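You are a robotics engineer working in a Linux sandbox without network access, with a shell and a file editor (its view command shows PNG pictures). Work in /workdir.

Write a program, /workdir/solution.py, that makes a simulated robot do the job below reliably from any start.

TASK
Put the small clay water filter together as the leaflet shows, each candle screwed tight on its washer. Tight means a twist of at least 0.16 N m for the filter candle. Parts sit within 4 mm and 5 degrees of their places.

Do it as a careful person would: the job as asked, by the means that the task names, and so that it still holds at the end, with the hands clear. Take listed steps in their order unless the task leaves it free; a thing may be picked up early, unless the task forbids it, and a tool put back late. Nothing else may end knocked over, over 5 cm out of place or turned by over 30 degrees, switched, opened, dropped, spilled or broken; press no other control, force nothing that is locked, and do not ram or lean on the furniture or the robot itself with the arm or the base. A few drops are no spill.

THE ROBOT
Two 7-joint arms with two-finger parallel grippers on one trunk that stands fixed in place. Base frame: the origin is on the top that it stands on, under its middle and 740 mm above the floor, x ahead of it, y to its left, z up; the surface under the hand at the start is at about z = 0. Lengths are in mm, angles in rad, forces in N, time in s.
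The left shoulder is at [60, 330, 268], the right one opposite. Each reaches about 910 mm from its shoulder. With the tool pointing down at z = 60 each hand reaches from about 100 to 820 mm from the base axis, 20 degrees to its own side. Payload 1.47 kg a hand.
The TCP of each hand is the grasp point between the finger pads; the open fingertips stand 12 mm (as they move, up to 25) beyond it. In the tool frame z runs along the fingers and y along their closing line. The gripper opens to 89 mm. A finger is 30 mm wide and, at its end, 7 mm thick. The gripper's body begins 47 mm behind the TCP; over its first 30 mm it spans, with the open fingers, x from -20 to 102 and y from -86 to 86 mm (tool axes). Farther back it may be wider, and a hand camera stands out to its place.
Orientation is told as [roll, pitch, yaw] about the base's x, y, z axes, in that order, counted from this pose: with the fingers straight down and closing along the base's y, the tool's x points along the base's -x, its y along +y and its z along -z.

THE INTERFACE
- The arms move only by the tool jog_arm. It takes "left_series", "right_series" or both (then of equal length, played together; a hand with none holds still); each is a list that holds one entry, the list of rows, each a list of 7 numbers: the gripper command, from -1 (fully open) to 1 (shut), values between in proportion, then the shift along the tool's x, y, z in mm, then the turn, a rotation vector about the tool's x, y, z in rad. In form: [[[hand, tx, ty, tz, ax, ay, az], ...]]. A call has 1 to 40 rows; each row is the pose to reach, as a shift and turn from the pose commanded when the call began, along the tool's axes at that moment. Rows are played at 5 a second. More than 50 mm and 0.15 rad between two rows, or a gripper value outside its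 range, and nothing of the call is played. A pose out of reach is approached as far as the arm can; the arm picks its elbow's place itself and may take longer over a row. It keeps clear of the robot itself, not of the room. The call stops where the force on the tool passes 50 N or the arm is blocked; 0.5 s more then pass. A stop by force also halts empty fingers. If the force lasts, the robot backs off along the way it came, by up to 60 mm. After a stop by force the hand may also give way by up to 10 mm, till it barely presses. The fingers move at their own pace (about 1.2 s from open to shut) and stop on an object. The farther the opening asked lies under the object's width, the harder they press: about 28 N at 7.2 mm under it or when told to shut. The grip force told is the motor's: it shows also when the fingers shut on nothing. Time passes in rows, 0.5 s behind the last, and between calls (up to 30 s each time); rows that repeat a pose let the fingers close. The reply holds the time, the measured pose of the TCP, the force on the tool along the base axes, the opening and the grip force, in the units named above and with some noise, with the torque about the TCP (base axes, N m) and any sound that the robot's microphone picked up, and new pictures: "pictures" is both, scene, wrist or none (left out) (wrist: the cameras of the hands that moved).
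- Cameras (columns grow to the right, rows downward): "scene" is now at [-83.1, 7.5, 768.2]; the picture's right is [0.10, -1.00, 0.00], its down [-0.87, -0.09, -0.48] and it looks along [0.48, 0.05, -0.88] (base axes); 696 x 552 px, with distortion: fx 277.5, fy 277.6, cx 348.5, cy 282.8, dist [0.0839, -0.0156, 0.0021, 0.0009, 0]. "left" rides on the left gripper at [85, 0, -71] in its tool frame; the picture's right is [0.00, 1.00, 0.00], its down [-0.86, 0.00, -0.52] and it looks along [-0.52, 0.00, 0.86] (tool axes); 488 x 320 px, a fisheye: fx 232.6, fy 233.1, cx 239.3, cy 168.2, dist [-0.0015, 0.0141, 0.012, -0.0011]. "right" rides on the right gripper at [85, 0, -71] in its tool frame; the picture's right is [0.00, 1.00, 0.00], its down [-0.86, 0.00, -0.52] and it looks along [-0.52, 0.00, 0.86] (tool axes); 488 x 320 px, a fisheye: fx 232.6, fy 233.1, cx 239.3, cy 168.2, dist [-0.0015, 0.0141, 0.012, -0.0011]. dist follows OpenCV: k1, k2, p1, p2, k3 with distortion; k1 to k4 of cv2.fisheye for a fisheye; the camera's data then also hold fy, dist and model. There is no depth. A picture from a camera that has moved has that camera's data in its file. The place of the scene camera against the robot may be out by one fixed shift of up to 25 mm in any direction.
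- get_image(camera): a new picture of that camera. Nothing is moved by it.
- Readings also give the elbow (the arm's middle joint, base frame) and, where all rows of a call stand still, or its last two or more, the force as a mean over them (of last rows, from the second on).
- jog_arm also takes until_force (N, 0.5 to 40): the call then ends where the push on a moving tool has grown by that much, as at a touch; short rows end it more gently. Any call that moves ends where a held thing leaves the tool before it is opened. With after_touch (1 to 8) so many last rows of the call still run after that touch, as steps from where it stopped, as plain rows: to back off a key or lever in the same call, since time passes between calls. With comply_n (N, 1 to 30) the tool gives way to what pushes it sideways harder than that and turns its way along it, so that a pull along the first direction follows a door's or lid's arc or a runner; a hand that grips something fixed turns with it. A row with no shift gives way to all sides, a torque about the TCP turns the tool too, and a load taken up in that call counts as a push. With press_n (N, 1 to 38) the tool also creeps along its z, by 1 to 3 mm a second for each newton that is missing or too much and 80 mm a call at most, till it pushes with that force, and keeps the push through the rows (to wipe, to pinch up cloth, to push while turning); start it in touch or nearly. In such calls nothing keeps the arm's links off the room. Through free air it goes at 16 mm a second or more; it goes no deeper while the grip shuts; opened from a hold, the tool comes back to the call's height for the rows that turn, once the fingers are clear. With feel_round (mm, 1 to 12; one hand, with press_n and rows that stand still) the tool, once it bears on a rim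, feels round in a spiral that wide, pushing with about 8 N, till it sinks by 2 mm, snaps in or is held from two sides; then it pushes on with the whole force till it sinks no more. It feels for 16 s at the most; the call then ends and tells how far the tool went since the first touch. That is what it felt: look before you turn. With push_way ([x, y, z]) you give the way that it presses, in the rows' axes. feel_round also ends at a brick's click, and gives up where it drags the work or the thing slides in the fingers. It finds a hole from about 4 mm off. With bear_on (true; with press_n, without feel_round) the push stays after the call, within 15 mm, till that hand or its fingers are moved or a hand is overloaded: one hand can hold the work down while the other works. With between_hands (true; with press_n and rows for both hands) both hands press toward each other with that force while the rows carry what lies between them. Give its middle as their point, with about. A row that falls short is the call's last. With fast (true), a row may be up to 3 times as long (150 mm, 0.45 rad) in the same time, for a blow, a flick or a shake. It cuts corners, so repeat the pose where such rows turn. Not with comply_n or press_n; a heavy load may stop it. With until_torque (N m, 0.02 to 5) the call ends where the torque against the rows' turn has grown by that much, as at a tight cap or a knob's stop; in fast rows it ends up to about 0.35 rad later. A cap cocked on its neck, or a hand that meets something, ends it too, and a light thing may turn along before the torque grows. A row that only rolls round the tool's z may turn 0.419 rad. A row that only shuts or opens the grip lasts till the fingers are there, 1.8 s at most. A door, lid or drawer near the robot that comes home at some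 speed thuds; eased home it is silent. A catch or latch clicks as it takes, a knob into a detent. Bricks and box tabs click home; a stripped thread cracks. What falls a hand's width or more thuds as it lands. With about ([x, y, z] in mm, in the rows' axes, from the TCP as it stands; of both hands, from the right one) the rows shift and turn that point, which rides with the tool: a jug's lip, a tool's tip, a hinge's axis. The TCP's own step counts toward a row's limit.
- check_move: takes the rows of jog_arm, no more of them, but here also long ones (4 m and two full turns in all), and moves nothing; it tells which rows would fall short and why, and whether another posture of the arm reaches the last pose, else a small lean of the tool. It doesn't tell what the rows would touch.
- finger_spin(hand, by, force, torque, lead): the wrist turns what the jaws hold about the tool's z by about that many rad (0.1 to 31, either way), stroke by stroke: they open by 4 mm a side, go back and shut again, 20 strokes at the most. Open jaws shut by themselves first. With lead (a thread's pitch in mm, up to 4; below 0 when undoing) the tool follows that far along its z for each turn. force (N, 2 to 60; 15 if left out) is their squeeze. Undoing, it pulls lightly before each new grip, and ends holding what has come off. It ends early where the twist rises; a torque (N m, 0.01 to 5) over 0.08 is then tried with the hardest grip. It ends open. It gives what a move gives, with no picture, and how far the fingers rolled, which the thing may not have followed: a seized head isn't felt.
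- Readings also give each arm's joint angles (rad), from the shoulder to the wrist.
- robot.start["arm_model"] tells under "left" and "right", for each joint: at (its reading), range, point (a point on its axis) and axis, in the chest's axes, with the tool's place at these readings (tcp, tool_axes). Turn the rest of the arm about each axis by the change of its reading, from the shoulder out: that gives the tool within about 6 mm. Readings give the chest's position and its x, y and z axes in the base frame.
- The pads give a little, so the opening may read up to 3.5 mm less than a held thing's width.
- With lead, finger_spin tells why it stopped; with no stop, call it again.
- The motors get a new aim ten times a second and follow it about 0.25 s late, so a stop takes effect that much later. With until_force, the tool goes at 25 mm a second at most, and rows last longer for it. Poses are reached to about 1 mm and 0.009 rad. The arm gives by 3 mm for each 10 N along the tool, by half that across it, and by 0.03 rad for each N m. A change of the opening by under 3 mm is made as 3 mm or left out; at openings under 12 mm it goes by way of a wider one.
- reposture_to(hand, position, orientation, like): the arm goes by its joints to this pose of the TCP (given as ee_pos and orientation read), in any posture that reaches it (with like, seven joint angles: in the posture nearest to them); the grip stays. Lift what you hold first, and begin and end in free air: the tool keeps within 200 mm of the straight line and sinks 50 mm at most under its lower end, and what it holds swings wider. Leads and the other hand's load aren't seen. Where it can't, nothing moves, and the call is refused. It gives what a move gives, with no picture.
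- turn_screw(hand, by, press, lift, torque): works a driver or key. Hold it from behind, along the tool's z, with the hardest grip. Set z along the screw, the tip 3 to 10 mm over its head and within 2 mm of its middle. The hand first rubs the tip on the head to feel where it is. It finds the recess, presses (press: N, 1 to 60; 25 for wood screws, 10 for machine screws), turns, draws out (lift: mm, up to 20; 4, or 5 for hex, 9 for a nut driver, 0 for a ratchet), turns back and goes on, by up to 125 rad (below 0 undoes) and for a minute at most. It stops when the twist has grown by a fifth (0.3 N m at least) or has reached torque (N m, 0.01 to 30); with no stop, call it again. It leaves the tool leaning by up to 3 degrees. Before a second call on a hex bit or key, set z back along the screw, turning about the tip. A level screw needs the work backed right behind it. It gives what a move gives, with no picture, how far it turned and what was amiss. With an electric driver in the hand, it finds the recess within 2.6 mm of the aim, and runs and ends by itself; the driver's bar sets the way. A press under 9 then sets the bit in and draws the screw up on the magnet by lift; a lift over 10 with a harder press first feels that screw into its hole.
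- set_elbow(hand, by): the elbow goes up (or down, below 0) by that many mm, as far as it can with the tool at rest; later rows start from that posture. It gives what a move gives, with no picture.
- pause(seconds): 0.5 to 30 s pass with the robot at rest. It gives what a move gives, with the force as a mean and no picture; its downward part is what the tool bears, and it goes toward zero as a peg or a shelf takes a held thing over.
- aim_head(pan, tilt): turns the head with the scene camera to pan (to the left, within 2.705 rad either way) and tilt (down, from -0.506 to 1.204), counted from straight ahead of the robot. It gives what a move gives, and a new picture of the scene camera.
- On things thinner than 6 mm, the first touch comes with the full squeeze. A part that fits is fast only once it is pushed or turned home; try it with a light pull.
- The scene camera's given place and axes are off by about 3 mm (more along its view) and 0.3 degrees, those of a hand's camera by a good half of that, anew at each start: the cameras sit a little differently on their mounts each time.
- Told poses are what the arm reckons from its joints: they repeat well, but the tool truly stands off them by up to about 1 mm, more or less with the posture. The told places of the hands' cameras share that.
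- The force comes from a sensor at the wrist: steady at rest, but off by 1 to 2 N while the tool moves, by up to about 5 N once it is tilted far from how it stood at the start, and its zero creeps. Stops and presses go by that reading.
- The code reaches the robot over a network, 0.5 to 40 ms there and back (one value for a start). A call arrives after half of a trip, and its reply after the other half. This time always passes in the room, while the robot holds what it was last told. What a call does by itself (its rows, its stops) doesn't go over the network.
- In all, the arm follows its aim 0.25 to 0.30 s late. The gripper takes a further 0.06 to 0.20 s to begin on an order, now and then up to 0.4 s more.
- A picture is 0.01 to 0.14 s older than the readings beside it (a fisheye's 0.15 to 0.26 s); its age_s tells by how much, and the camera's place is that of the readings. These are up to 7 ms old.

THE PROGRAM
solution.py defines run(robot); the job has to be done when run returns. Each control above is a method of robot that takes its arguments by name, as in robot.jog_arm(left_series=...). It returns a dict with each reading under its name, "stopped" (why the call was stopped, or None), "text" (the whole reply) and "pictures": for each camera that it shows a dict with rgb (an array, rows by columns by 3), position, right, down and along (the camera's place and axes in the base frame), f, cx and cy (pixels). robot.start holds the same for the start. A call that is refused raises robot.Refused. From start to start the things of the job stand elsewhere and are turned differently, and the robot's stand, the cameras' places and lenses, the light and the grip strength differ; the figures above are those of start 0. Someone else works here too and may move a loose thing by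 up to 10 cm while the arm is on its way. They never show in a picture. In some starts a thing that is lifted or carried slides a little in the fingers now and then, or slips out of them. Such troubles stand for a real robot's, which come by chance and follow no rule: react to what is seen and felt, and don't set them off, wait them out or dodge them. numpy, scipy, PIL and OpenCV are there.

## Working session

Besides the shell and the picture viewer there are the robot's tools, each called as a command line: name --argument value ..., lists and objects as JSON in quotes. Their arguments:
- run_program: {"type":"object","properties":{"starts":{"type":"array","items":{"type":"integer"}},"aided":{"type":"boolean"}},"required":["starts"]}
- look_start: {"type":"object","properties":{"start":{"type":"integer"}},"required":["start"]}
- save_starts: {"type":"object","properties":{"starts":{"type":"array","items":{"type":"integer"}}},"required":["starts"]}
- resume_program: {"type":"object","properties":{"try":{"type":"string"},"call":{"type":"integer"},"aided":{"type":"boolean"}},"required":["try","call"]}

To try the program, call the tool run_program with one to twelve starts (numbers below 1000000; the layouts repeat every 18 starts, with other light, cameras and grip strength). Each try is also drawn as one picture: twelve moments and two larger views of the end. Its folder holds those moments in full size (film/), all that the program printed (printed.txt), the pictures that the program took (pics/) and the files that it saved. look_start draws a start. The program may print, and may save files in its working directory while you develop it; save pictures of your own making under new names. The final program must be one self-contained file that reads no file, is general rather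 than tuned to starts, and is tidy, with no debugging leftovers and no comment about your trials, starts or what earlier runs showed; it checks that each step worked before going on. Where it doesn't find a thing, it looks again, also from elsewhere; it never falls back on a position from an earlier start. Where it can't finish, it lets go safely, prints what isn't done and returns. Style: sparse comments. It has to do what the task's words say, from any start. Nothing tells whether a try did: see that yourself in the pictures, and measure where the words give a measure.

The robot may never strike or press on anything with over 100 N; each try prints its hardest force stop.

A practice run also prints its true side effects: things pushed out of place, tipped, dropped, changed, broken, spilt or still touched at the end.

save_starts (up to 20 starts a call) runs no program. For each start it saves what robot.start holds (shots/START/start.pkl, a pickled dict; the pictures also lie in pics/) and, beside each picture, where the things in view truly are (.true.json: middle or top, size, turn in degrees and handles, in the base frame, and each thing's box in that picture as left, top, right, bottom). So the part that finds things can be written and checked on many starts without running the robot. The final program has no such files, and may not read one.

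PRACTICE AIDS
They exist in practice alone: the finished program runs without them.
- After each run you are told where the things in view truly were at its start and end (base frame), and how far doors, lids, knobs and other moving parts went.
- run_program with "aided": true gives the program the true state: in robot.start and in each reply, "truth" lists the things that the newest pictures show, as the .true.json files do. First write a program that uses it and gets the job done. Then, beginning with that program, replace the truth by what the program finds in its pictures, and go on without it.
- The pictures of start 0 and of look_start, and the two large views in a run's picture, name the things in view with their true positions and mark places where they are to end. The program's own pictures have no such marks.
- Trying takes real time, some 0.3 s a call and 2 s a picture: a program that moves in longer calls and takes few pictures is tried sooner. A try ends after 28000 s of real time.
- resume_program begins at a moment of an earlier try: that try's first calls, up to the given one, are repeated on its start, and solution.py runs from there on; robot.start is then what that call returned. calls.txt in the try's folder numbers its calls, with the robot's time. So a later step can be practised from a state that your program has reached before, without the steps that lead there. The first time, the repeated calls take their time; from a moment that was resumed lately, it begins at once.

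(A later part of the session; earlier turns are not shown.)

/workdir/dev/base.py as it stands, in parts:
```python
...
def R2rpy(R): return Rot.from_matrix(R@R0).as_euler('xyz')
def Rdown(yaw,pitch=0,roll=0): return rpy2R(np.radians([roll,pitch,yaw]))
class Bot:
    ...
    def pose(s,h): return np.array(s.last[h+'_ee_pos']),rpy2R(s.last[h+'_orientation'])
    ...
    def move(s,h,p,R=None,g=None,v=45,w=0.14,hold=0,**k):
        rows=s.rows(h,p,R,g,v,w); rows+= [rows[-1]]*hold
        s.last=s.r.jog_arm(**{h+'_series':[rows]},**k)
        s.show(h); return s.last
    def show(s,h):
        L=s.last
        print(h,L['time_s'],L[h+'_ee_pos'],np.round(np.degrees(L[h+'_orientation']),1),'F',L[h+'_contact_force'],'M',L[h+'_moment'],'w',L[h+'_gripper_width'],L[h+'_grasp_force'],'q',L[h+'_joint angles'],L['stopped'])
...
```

View /workdir/tmp/v1.png

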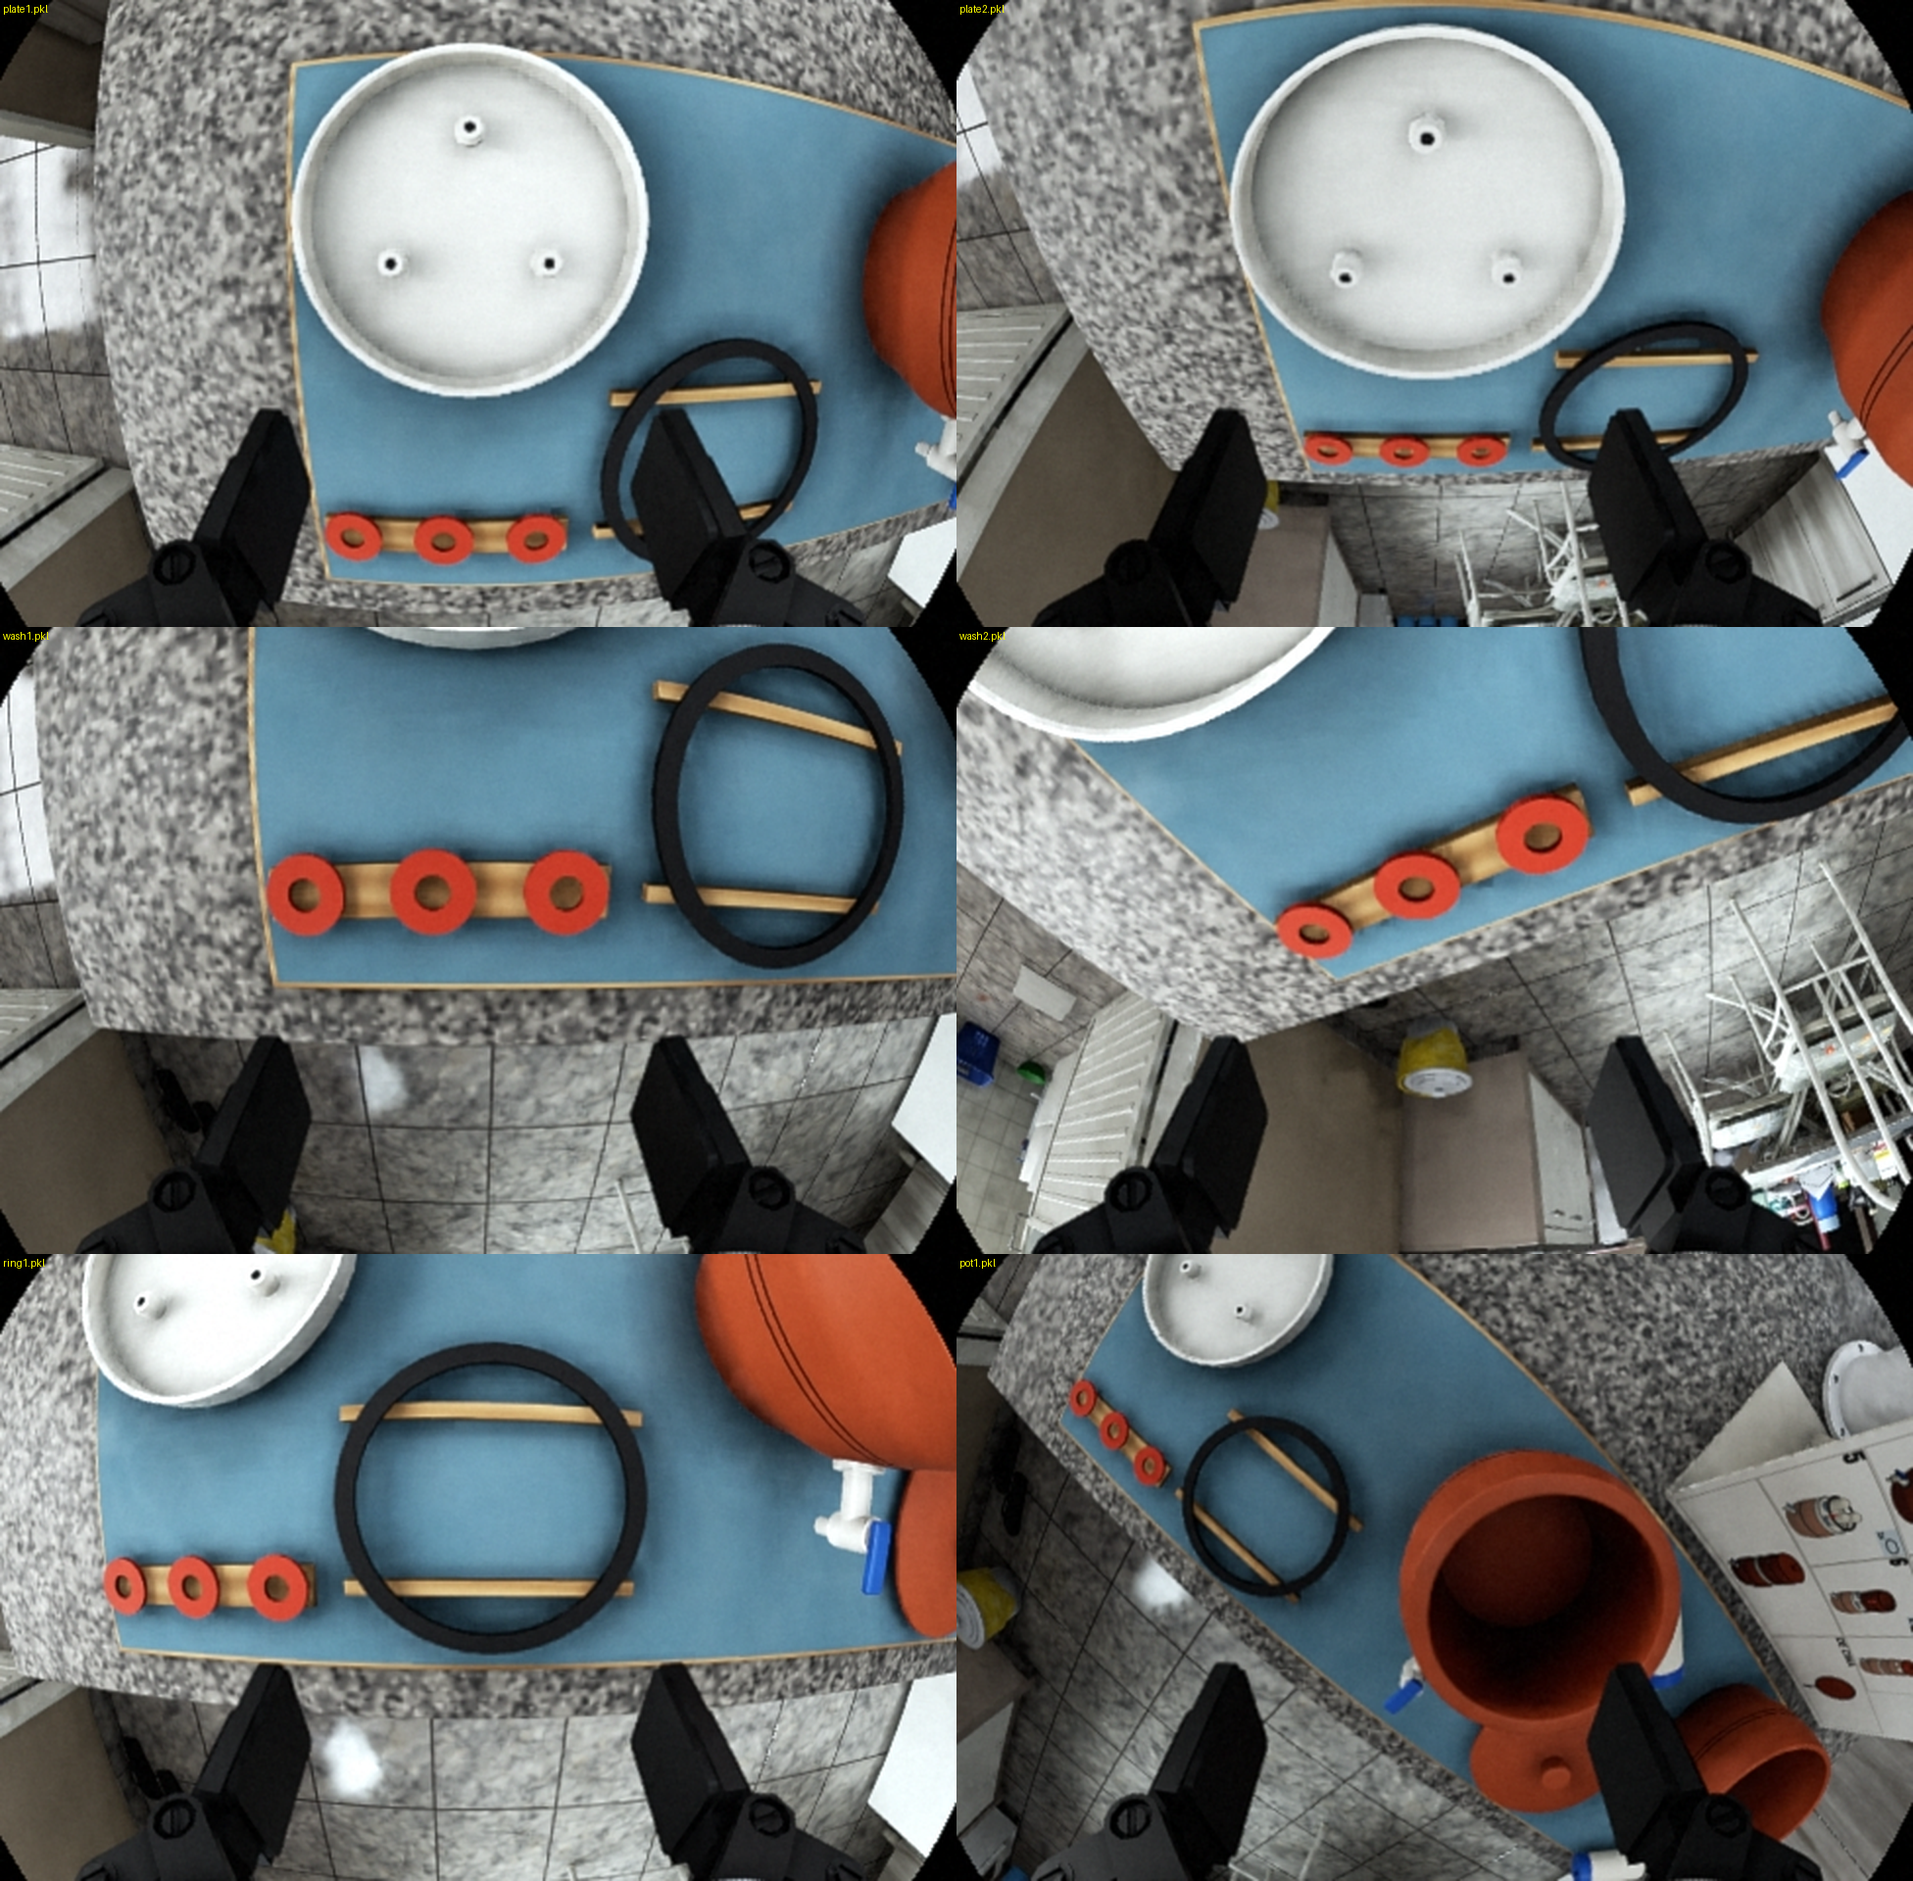

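View /workdir/tmp/v.png

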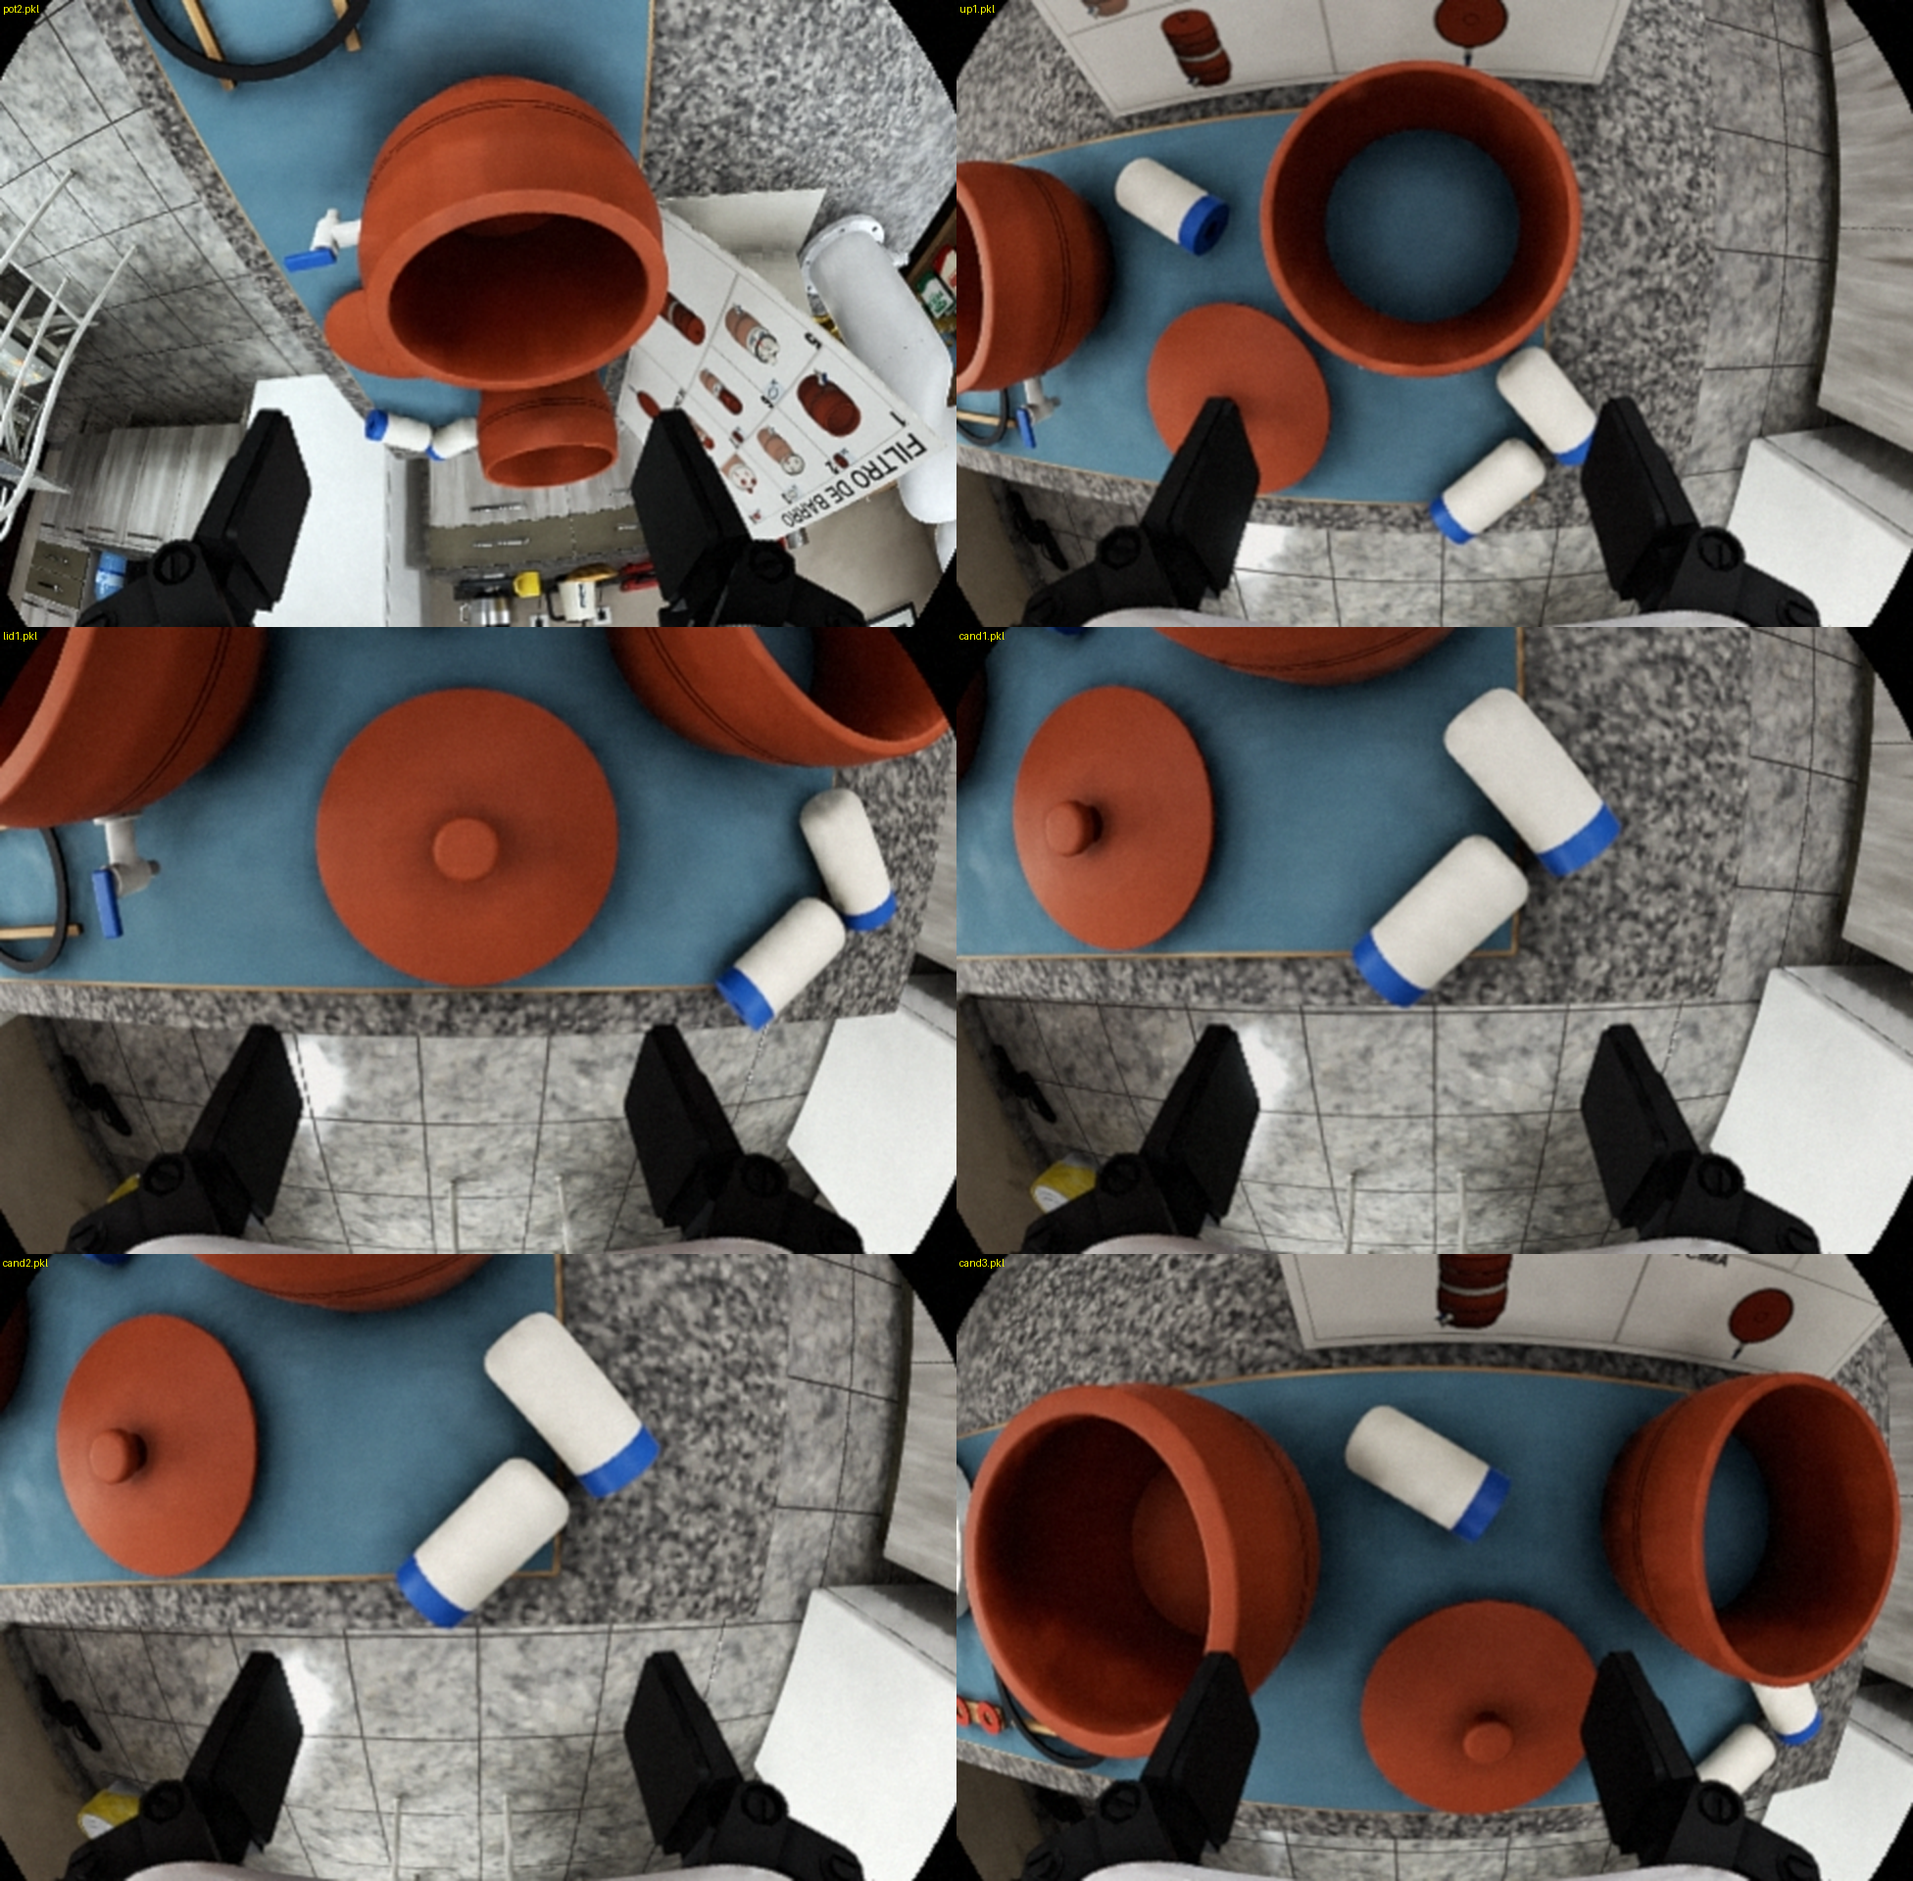

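```bash
cd /workdir; cat > dev/vis0.py <<'E'
import numpy as np, cv2, pickle
from scipy.ndimage import map_coordinates
class Cam:
    def __init__(s,p):
        s.rgb=p['rgb']; s.p=np.array(p['position'],float)
        M=np.array([p['right'],p['down'],p['along']],float); U,_,V=np.linalg.svd(M); s.M=U@V
        s.f=np.array([p['f'],p.get('fy',p['f'])]); s.c=np.array([p['cx'],p['cy']]); s.k=np.array(p['dist']); s.fish=p['model']=='fisheye'
    def proj(s,P):
        Q=(np.asarray(P,float)-s.p)@s.M.T
        if s.fish:
            r=np.hypot(Q[...,0],Q[...,1])+1e-9; t=np.arctan2(r,Q[...,2]); t2=t*t; k=s.k
            td=t*(1+t2*(k[0]+t2*(k[1]+t2*(k[2]+t2*k[3]))))
            return Q[...,:2]*(td/r)[...,None]*s.f+s.c
        x=Q[...,0]/Q[...,2];y=Q[...,1]/Q[...,2];r2=x*x+y*y;k1,k2,p1,p2,k3=s.k
        g=1+r2*(k1+r2*(k2+r2*k3))
        return np.stack([x*g+2*p1*x*y+p2*(r2+2*x*x),y*g+p1*(r2+2*y*y)+2*p2*x*y],-1)*s.f+s.c
    def ray(s,uv):
        m=(np.asarray(uv,float)-s.c)/s.f
        td=np.hypot(m[...,0],m[...,1])+1e-9;t=td.copy();k=s.k
        for _ in range(10):
            t2=t*t;t=td/(1+t2*(k[0]+t2*(k[1]+t2*(k[2]+t2*k[3]))))
        d=np.concatenate([m*(np.sin(t)/td)[...,None],np.cos(t)[...,None]],-1)
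        return d@s.M
    def hit(s,uv,z):
        d=s.ray(uv); return s.p+d*((z-s.p[2])/d[...,2])[...,None]
def load(f): 
    d=pickle.load(open(f,'rb')); c=Cam(d['pic']); c.last=d['last']; c.truth=d['truth']; return c
def polar(c,ctr,z,r0,r1,step=0.1,n=360):
    a=np.linspace(0,2*np.pi,n,endpoint=False); r=np.arange(r0,r1,step)
    P=np.stack([ctr[0]+np.outer(r,np.cos(a)),ctr[1]+np.outer(r,np.sin(a)),np.full((len(r),n),z)],-1)
    uv=c.proj(P).astype(np.float32)
    return cv2.remap(c.rgb,uv[...,0],uv[...,1],cv2.INTER_CUBIC)
def tri(cs,uvs):
    A=np.zeros((3,3));b=np.zeros(3)
    for c,uv in zip(cs,uvs):
        d=c.ray(np.array(uv,float));N=np.eye(3)-np.outer(d,d);A+=N;b+=N@c.p
    return np.linalg.solve(A,b)
def circ(ctr,r,z,n=200):
    a=np.linspace(0,2*np.pi,n);return np.stack([ctr[0]+r*np.cos(a),ctr[1]+r*np.sin(a),np.full(n,z)],-1)
def overlay(c,curves,box=None,sc=4,gamma=1):
    im=cv2.resize(c.rgb[...,::-1],None,fx=sc,fy=sc,interpolation=cv2.INTER_CUBIC)
    if gamma!=1: im=(255*(im/255.)**gamma).astype(np.uint8)
    for P in curves:
        for u in (c.proj(P)+0.5)*sc-0.5: cv2.circle(im,(int(round(u[0])),int(round(u[1]))),1,(0,255,0),-1)
    if box: im=im[box[1]*sc:box[3]*sc,box[0]*sc:box[2]*sc]
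    return im
E
cat > tmp/a.py <<'E'
import sys; sys.path.insert(0,'dev')
from vis0 import *
D='runs/003_start17/'
a=load(D+'plate1.pkl');b=load(D+'plate2.pkl');r=load(D+'ring1.pkl')
def dark(c,uv):
    g=c.rgb.mean(2);x,y=int(uv[0]),int(uv[1]);w=g[y-5:y+6,x-5:x+6];w=np.clip(np.median(w)*0.7-w,0,None)
    Y,X=np.mgrid[y-5:y+6,x-5:x+6];return np.array([(w*X).sum(),(w*Y).sum()])/w.sum()
k=1952/1936/2
for ua,ub in [((475,128),(1444-968,140)),((395,267),(1361-968,282)),((556,267),(1527-968,282))]:
    ua=dark(a,np.array(ua)*k);ub=dark(b,np.array(ub)*k);print(tri([a,b],[ua,ub]), a.hit(ua,42))
ims=[overlay(c,[circ([435,-170],84,42)],(130,0,350,220),4,2.2) for c in (a,b)]
cv2.imwrite('tmp/v.png',np.hstack(ims))
E
python3 tmp/a.py
```

```text
[ 392.66175286 -170.78076119   40.72343153] [ 392.99258227 -170.56011309   42.        ]
[ 456.21946765 -207.86188914   40.69496594] [ 456.18260554 -207.30899993   42.        ]
[ 456.38860973 -134.20394092   40.72964554] [ 456.3143807 -134.1092455   42.       ]
```

View /workdir/tmp/v.png

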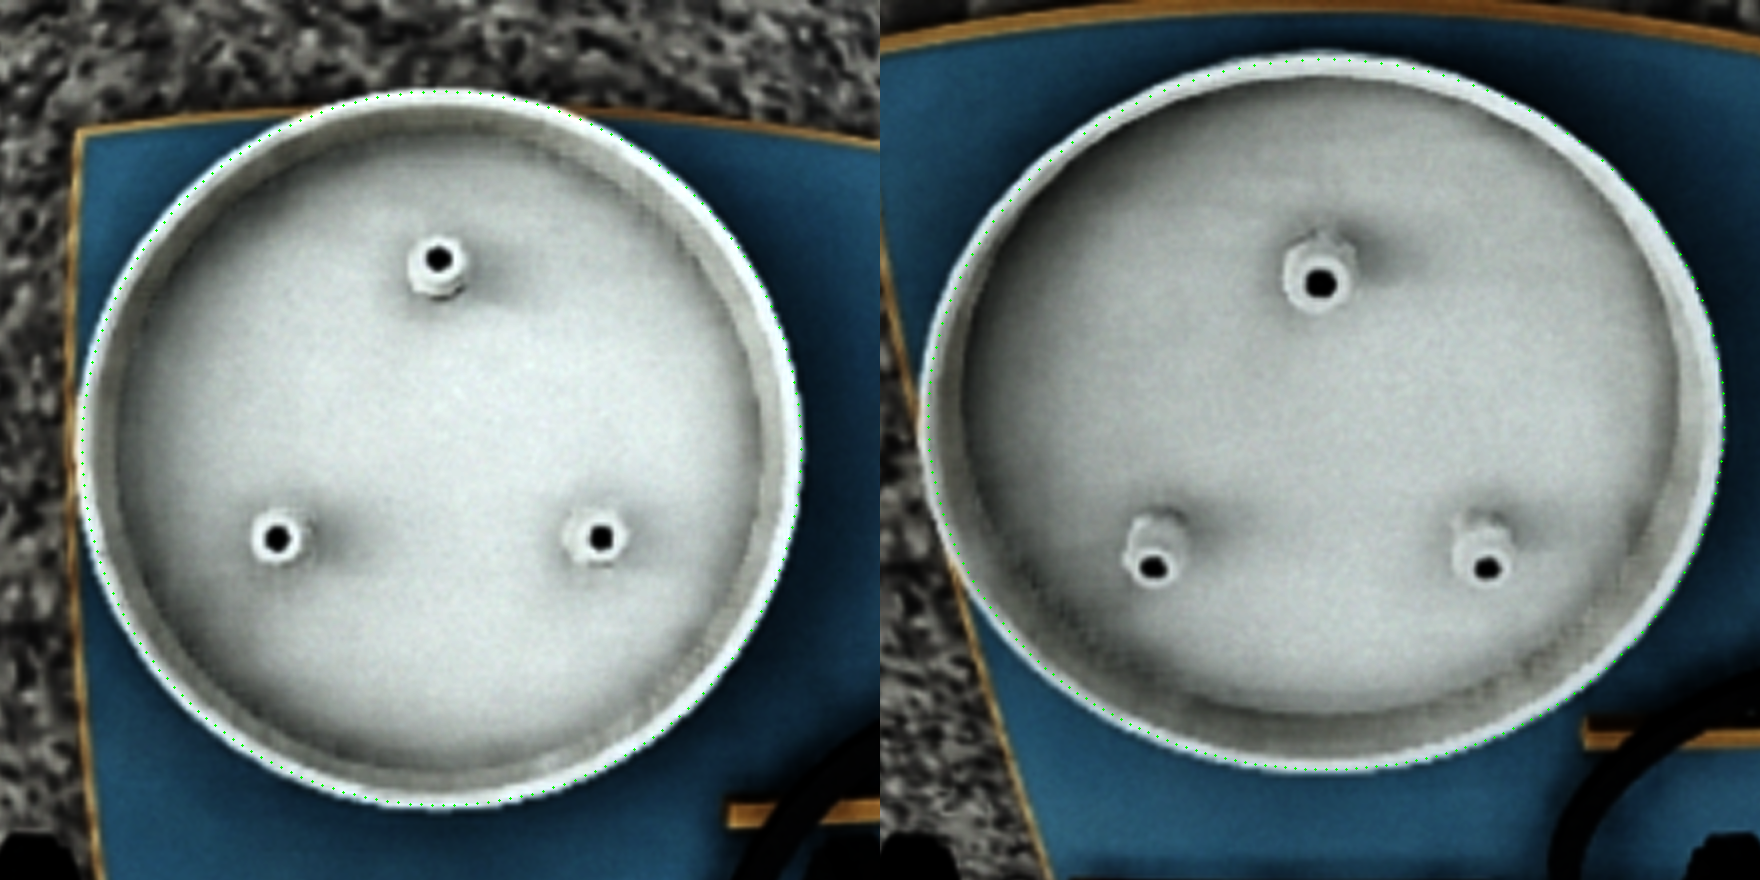

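```bash
cd /workdir; cat > tmp/a.py <<'E'
import pickle,numpy as np
from scipy.spatial.transform import Rotation as Rot
np.set_printoptions(precision=3,suppress=True,linewidth=200)
for s in range(18):
    d=pickle.load(open(f'shots/{s}/start.pkl','rb'))
    print(s,d['left_joint angles'],d['left_elbow'],d['right_joint angles'],d['right_elbow'],d['head pan, tilt'])
for s in (0,5):
  d=pickle.load(open(f'shots/{s}/start.pkl','rb'))
  for h in('left','right'):
    m=d['arm_model'][h]
    P=np.array(m['point']);A=np.array(m['axis']);t=np.array(m['tcp']);T=np.array(m['tool_axes'])
    for i in range(7):
        R=Rot.from_rotvec(A[i]/np.linalg.norm(A[i])*-m['at'][i]).as_matrix()
        t=R@(t-P[i])+P[i];T=T@R.T
        P[i+1:]=(P[i+1:]-P[i])@R.T+P[i];A[i+1:]=A[i+1:]@R.T
    print(h);print(np.hstack([P,A]));print(t);print(T)
E
python3 tmp/a.py
```

```text
0 [0.867, -0.279, -0.195, 1.943, -0.058, 1.473, -2.457] [47.2, 361.1, 564.1] [1.089, -0.429, -0.401, 1.937, -0.164, 1.604, -2.424] [41.8, -408.9, 554.8] [0.098, 1.07]
1 [-0.684, -0.265, -0.031, 2.012, -0.009, 1.396, 2.429] [38.1, 314.9, 565.0] [1.234, -0.681, -0.881, 2.059, -0.504, 1.56, -2.648] [46.2, -493.1, 516.9] [0.047, 1.051]
2 [-0.536, -0.262, -0.377, 1.831, -0.096, 1.559, 2.243] [24.8, 332.0, 564.1] [0.494, 0.024, 0.112, 1.686, -0.002, 1.431, -2.536] [109.0, -297.2, 560.1] [0.356, 0.937]
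3 [0.831, -0.278, -0.166, 1.979, -0.047, 1.44, -2.464] [46.0, 358.0, 564.2] [-1.063, -0.562, 0.785, 2.03, 0.387, 1.534, 2.766] [32.1, -202.8, 536.0] [0.03, 1.07]
4 [0.874, -0.367, -0.234, 2.08, -0.086, 1.421, -2.478] [33.1, 382.1, 560.0] [-1.068, -0.571, 0.796, 2.059, 0.4, 1.51, 2.758] [31.0, -200.0, 534.0] [0.11, 1.08]
5 [0.906, -0.374, -0.267, 2.133, -0.098, 1.372, -2.464] [34.0, 386.1, 559.1] [1.059, -0.579, -0.398, 2.058, -0.215, 1.625, -2.429] [18.8, -445.2, 539.9] [0.005, 1.058]
6 [0.84, -0.326, -0.194, 2.128, -0.068, 1.335, -2.475] [37.2, 370.0, 562.0] [-1.08, -0.592, 0.831, 2.14, 0.429, 1.442, 2.74] [30.8, -194.0, 531.0] [-0.082, 1.072]
7 [-0.677, -0.258, -0.003, 1.927, -0.003, 1.477, 2.457] [41.1, 314.9, 565.0] [1.892, -0.649, -1.391, 1.58, -0.642, 1.672, -2.67] [163.1, -474.9, 507.1] [-0.133, 1.089]
8 [1.168, -0.716, -0.681, 2.244, -0.428, 1.499, -2.491] [27.0, 490.9, 516.1] [0.747, -0.265, 0.087, 1.845, 0.023, 1.56, -2.309] [38.1, -344.0, 565.1] [0.239, 0.935]
9 [1.117, -0.424, -0.424, 2.014, -0.169, 1.522, -2.407] [46.2, 409.1, 554.9] [1.965, -0.836, -1.279, 1.557, -0.817, 1.796, -2.559] [186.0, -502.1, 475.8] [0.003, 1.075]
10 [1.44, -0.874, -0.688, 1.997, -0.532, 1.85, -2.346] [66.8, 532.1, 487.0] [0.644, -0.188, 0.021, 1.738, 0.003, 1.593, -2.477] [56.9, -331.0, 566.0] [0.271, 0.969]
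11 [-0.616, -0.253, -0.112, 1.881, -0.028, 1.513, 2.419] [37.9, 322.0, 565.0] [1.892, -0.649, -1.391, 1.58, -0.642, 1.672, -2.67] [163.0, -474.8, 507.2] [0.068, 1.019]
12 [1.616, -0.607, -0.944, 2.072, -0.483, 1.468, -2.321] [109.0, 470.0, 526.1] [1.843, -0.672, -1.408, 1.716, -0.66, 1.557, -2.653] [156.8, -485.2, 503.0] [-0.023, 1.154]
13 [1.002, -0.738, -0.386, 2.217, -0.257, 1.623, -2.445] [-10.1, 476.1, 517.7] [1.904, -0.686, -1.37, 1.574, -0.675, 1.693, -2.648] [167.1, -481.0, 501.1] [0.307, 0.89]
14 [0.801, -0.564, -0.433, 2.196, -0.223, 1.471, -2.69] [-5.0, 428.9, 541.0] [1.871, -0.682, -1.384, 1.648, -0.668, 1.627, -2.649] [162.0, -483.9, 502.2] [0.422, 0.93]
15 [0.927, -0.408, -0.284, 1.96, -0.112, 1.576, -2.477] [29.8, 395.0, 557.1] [1.375, -1.143, -0.639, 2.208, -0.614, 1.916, -2.302] [42.0, -579.8, 428.0] [0.089, 1.065]
16 [0.663, -0.579, -0.34, 2.138, -0.185, 1.557, -2.765] [-23.0, 417.0, 540.0] [0.778, -0.257, 0.07, 1.866, 0.017, 1.531, -2.297] [39.9, -344.0, 564.9] [0.274, 0.962]
17 [0.785, -0.696, -0.457, 2.306, -0.293, 1.487, -2.697] [-30.8, 453.8, 523.0] [0.841, -0.236, -0.169, 1.758, -0.04, 1.616, -2.466] [54.9, -348.9, 564.9] [0.298, 0.944]
left
[[ 60.    330.      0.      0.      0.     -1.   ]
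 [ 60.    330.      0.      0.      1.      0.   ]
 [ 60.    330.054 293.007  -0.     -0.     -1.   ]
 [112.479 329.966 293.082   0.      1.     -0.   ]
 [ 34.978 330.023 635.561  -0.      0.     -1.   ]
 [ 34.978 330.023 635.561   0.      1.      0.   ]
 [-41.057 329.991 732.631  -0.      0.     -1.   ]]
[-41.079 329.962 882.431]
[[-1.  0.  0.]
 [-0. -1. -0.]
 [ 0. -0.  1.]]
right
[[  60.    -330.       0.       0.       0.       1.   ]
 [  60.    -330.       0.       0.       1.       0.   ]
 [  59.984 -330.007  293.07    -0.      -0.       1.   ]
 [ 112.487 -329.999  293.021    0.       1.      -0.   ]
 [  34.884 -330.011  635.471   -0.      -0.       1.   ]
 [  34.884 -330.011  635.471   -0.       1.      -0.   ]
 [ -41.121 -330.011  732.453   -0.       0.       1.   ]]
[ -41.146 -330.019  882.253]
[[-1. -0. -0.]
 [ 0. -1.  0.]
 [-0.  0.  1.]]
left
[[ 60.    330.      0.      0.      0.     -1.   ]
 [ 60.    330.      0.      0.      1.      0.   ]
 [ 60.009 330.003 293.057  -0.     -0.     -1.   ]
 [112.471 329.987 293.064  -0.      1.      0.   ]
 [ 34.962 329.968 635.618   0.      0.     -1.   ]
 [ 34.962 329.968 635.618  -0.      1.      0.   ]
 [-40.962 329.974 732.648  -0.      0.     -1.   ]]
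[-40.901 330.038 882.448]
[[-1. -0.  0.]
 [ 0. -1. -0.]
 [ 0. -0.  1.]]
right
[[  60.    -330.       0.       0.       0.       1.   ]
 [  60.    -330.       0.       0.       1.       0.   ]
 [  60.059 -330.042  293.062    0.      -0.       1.   ]
 [ 112.535 -329.964  293.044    0.       1.       0.   ]
 [  35.055 -330.043  635.562    0.      -0.       1.   ]
 [  35.055 -330.043  635.562    0.       1.       0.   ]
 [ -40.882 -330.002  732.53    -0.      -0.       1.   ]]
[ -40.825 -330.047  882.33 ]
[[-1.  0. -0.]
 [-0. -1. -0.]
 [-0. -0.  1.]]
```

```bash
cd /workdir; cat > dev/kin0.py <<'E'
def rotm(a,t):
    x,y,z=a;c=np.cos(t);s=np.sin(t);C=1-c
    return np.array([[c+x*x*C,x*y*C-z*s,x*z*C+y*s],[y*x*C+z*s,c+y*y*C,y*z*C-x*s],[z*x*C-y*s,z*y*C+x*s,c+z*z*C]])
class Kin:
    def __init__(s,start,h):
        m=start['arm_model'][h]; C=np.array(start['chest axes']).T; o=np.array(start['chest position'])
        s.P=np.array(m['point'])@C.T+o; s.A=np.array(m['axis'])@C.T; s.A/=np.linalg.norm(s.A,axis=1)[:,None]
        s.t=C@np.array(m['tcp'])+o; U,_,V=np.linalg.svd(C@np.array(m['tool_axes']).T); s.T=U@V
        s.at=np.array(m['at']); s.lo,s.hi=np.array(m['range']).T
    def fk(s,q):
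        R=np.eye(3);t=np.zeros(3);P=np.empty((7,3));A=np.empty((7,3))
        for i in range(7):
            P[i]=R@s.P[i]+t;A[i]=R@s.A[i]
            R=R@rotm(s.A[i],q[i]-s.at[i]);t=P[i]-R@s.P[i]
        return R@s.t+t,R@s.T,P,A
    def ik(s,p,R,q,up=False,n=60):
        q=np.array(q,float)
        for _ in range(n):
            t,T,P,A=s.fk(q)
            e=np.r_[(p-t)/300,Rot.from_matrix(R@T.T).as_rotvec()]
            J=np.vstack([np.cross(A,t-P).T/300,A.T])
            if up:
                J=np.vstack([J,np.eye(7)[2]]);e=np.r_[e,-q[2]]
            if np.abs(e).max()<1e-4: return q,True
            d=J.T@np.linalg.solve(J@J.T+1e-4*np.eye(len(e)),e)
            q=q+d*min(1,0.4/np.abs(d).max())
        return q,False
E
cat dev/base.py dev/kin0.py > solution.py; cat >> solution.py <<'E'
np.set_printoptions(precision=3,suppress=True,linewidth=200)
def run(robot):
    b=Bot(robot)
    K={h:Kin(robot.start,h) for h in('left','right')}
    def mv(h,p,R,**k):
        q=np.array(b.last[h+'_joint angles']);p0,Ra=b.pose(h);rv=Rot.from_matrix(Ra.T@R).as_rotvec()
        for f in np.linspace(0,1,20): q,ok=K[h].ik(p0+f*(np.array(p)-p0),Ra@Rot.from_rotvec(rv*f).as_matrix(),q)
        b.move(h,p,R,**k)
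        qq=np.array(b.last[h+'_joint angles'])
        print('   pred',q,ok,'fk err',K[h].fk(qq)[0]-b.pose(h)[0],'pos err',b.pose(h)[0]-p)
    for h,p,yaw,sg in(('left',[400,200,380],120,-1),('right',[400,-300,350],180,1)):
        R=Rdown(yaw)
        q,ok=K[h].ik(np.array(p),R,[sg*np.arctan2(p[1]+sg*330,p[0]-60),-0.2,0,1.9,0,1.4,0],up=True)
        print(q,ok)
        t=time.time()
        b.last=robot.reposture_to(hand=h,position=p,orientation=list(R2rpy(R)),like=list(q)); b.show(h); print(b.last['text'].split('\n')[0], time.time()-t)
    mv('left',[620,400,250],Rdown(150))
    mv('left',[620,400,250],Rdown(240))
    mv('left',[700,500,200],Rdown(200,25))
    mv('left',[450,200,300],Rdown(90))
    mv('left',[450,200,300],Rdown(30))
    mv('left',[450,200,300],Rdown(140))
    mv('left',[450,200,300],Rdown(140),hold=10)
    for d in (0.3,0.6,1,2,0,0):
        mv('left',[450+d,200,300],Rdown(140))
    print(robot.check_move(left_series=[[[-1,-500,0,0,0,0,0],[-1,-500,0,0,0,0,2]]])['text'])
    print({k:v for k,v in robot.check_move(left_series=[[[-1,500,0,0,0,0,0]]]).items()})
    print({k:v for k,v in b.last.items() if k!='text'})
E
```

```text
(no output)
```

run_program --starts '[17]' --aided true

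```text
start 17: the program ran to its end; ended at 31 s after 17 calls; force stops 0; side effects: none; picture: runs/004_start17/film.png
truly, at the start (base frame, mm): candle plate middle [435.0, -170.0, 27.0], turned 90.0 degrees; rubber washer middle [620.0, -242.0, 21.0], turned 90.0 degrees; rubber washer middle [620.0, -186.0, 21.0], turned 90.0 degrees; rubber washer middle [620.0, -130.0, 21.0], turned 90.0 degrees; sealing ring middle [575.0, -15.0, 23.0], turned 90.0 degrees; upper clay pot middle [435.0, 510.0, 71.0], turned 90.0 degrees; clay lid middle [575.0, 355.0, 35.0], turned 90.0 degrees; filter candle middle [640.0, 565.0, 34.0], turned -136.0 degrees; filter candle middle [567.0, 608.0, 34.0], turned -49.0 degrees; filter candle middle [411.0, 314.0, 34.0], turned -31.0 degrees; lower clay pot middle [486.0, 170.0, 85.0], turned 90.0 degrees; filter leaflet middle [221.0, 441.0, 133.0], turned 91.0 degrees; filter board middle [505.0, 170.0, 10.0], turned 90.0 degrees
truly, at the end (base frame, mm): candle plate middle [435.0, -170.0, 27.0], turned 90.0 degrees; rubber washer middle [620.0, -242.0, 21.0], turned 90.0 degrees; rubber washer middle [620.0, -186.0, 21.0], turned 90.0 degrees; rubber washer middle [620.0, -130.0, 21.0], turned 90.0 degrees; sealing ring middle [575.0, -15.0, 23.0], turned 90.0 degrees; upper clay pot middle [435.0, 510.0, 71.0], turned 90.0 degrees; clay lid middle [575.0, 355.0, 35.0], turned 90.0 degrees; filter candle middle [640.0, 565.0, 34.0], turned -136.0 degrees; filter candle middle [567.0, 608.0, 34.0], turned -49.0 degrees; filter candle middle [411.0, 314.0, 34.0], turned -31.0 degrees; lower clay pot middle [486.0, 170.0, 85.0], turned 90.0 degrees; filter board middle [505.0, 170.0, 10.0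], turned 90.0 degrees; filter leaflet middle [221.0, 441.0, 133.0], turned 91.0 degrees
 'left_joint angles': [0.216, -0.232, 0.094, 2.079, 0.024, 1.29, -0.393], 'left_elbow': [43.2, 329.1, 564.9], 'right_ee_pos': [399.9, -300.0, 350.0], 'right_orientation': [-0.002, -0.003, 3.14], 'right_contact_force': [0.0, 0.1, 0.0], 'right_moment': [-0.01, 0.0, 0.0], 'right_gripper_width': 88.8, 'right_grasp_force': 0.0, 'right_joint angles': [0.089, -0.459, -0.002, 2.129, 0.002, 1.475, 0.089], 'right_elbow': [-22.0, -337.2, 554.0], "left joints allow a turn about the tool's z of": [2.793, -3.491], 'chest position': [-0.1, 0.1, 268.1], 'chest axes': [[1.0, 0.0, 0.0], [0.0, 1.0, 0.0], [0.0, 0.0, 1.0]], 'head pan, tilt': [0.298, 0.944], 'truth': [{'name': 'candle plate', 'centre': [435.0, -170.0, 27.0], 'size': [168.0, 168.0, 30.0], 'yaw': 90.0, 'tilt': 0, 'foot_top_z': [12.0, 42.0]}, {'name': 'rubber washer', 'centre': [620.0, -242.0, 21.0], 'size': [36.0, 34.0, 4.0], 'yaw': 90.0, 'tilt': 0, 'foot_top_z': [19.0, 23.0]}, {'name': 'rubber washer', 'centre': [620.0, -186.0, 21.0], 'size': [36.0, 34.0, 4.0], 'yaw': 90.0, 'tilt': 0, 'foot_top_z': [19.0, 23.0]}, {'name': 'rubber washer', 'centre': [620.0, -130.0, 21.0], 'size': [36.0, 34.0, 4.0], 'yaw': 90.0, 'tilt': 0, 'foot_top_z': [19.0, 23.0]}, {'name': 'sealing ring', 'centre': [575.0, -15.0, 23.0], 'size': [159.0, 159.0, 5.0], 'yaw': 90.0, 'tilt': 0, 'foot_top_z': [20.0, 25.0]}, {'name': 'upper clay pot', 'centre': [435.0, 510.0, 71.0], 'size': [172.0, 172.0, 118.0], 'yaw': 90.0, 'tilt': 0, 'foot_top_z': [12.0, 130.0]}, {'name': 'clay lid', 'centre': [575.0, 355.0, 35.0], 'size': [168.0, 168.0, 46.0], 'yaw': 90.0, 'tilt': 0, 'foot_top_z': [12.0, 58.0]}, {'name': 'filter candle', 'centre': [640.0, 565.0, 34.0], 'size': [45.0, 44.0, 91.0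], 'yaw': -136.0, 'tilt': 90, 'foot_top_z': [12.0, 56.0]}, {'name': 'filter candle', 'centre': [567.0, 608.0, 34.0], 'size': [45.0, 44.0, 91.0], 'yaw': -49.0, 'tilt': 90, 'foot_top_z': [12.0, 56.0]}, {'name': 'filter candle', 'centre': [411.0, 314.0, 34.0], 'size': [45.0, 44.0, 91.0], 'yaw': -31.0, 'tilt': 90, 'foot_top_z': [12.0, 56.0]}, {'name': 'lower clay pot', 'centre': [486.0, 170.0, 85.0], 'size': [176.0, 238.0, 145.0], 'yaw': 90.0, 'tilt': 0, 'foot_top_z': [12.0, 157.0]}, {'name': 'filter board', 'centre': [505.0, 170.0, 10.0], 'size': [880.0, 330.0, 20.0], 'yaw': 90.0, 'tilt': 0, 'foot_top_z': [0.0, 20.0]}, {'name': 'filter leaflet', 'centre': [221.0, 441.0, 133.0], 'size': [420.0, 193.0, 265.0], 'yaw': 91.0, 'tilt': 0, 'foot_top_z': [0.0, 265.0]}], 'pictures': {}}
```

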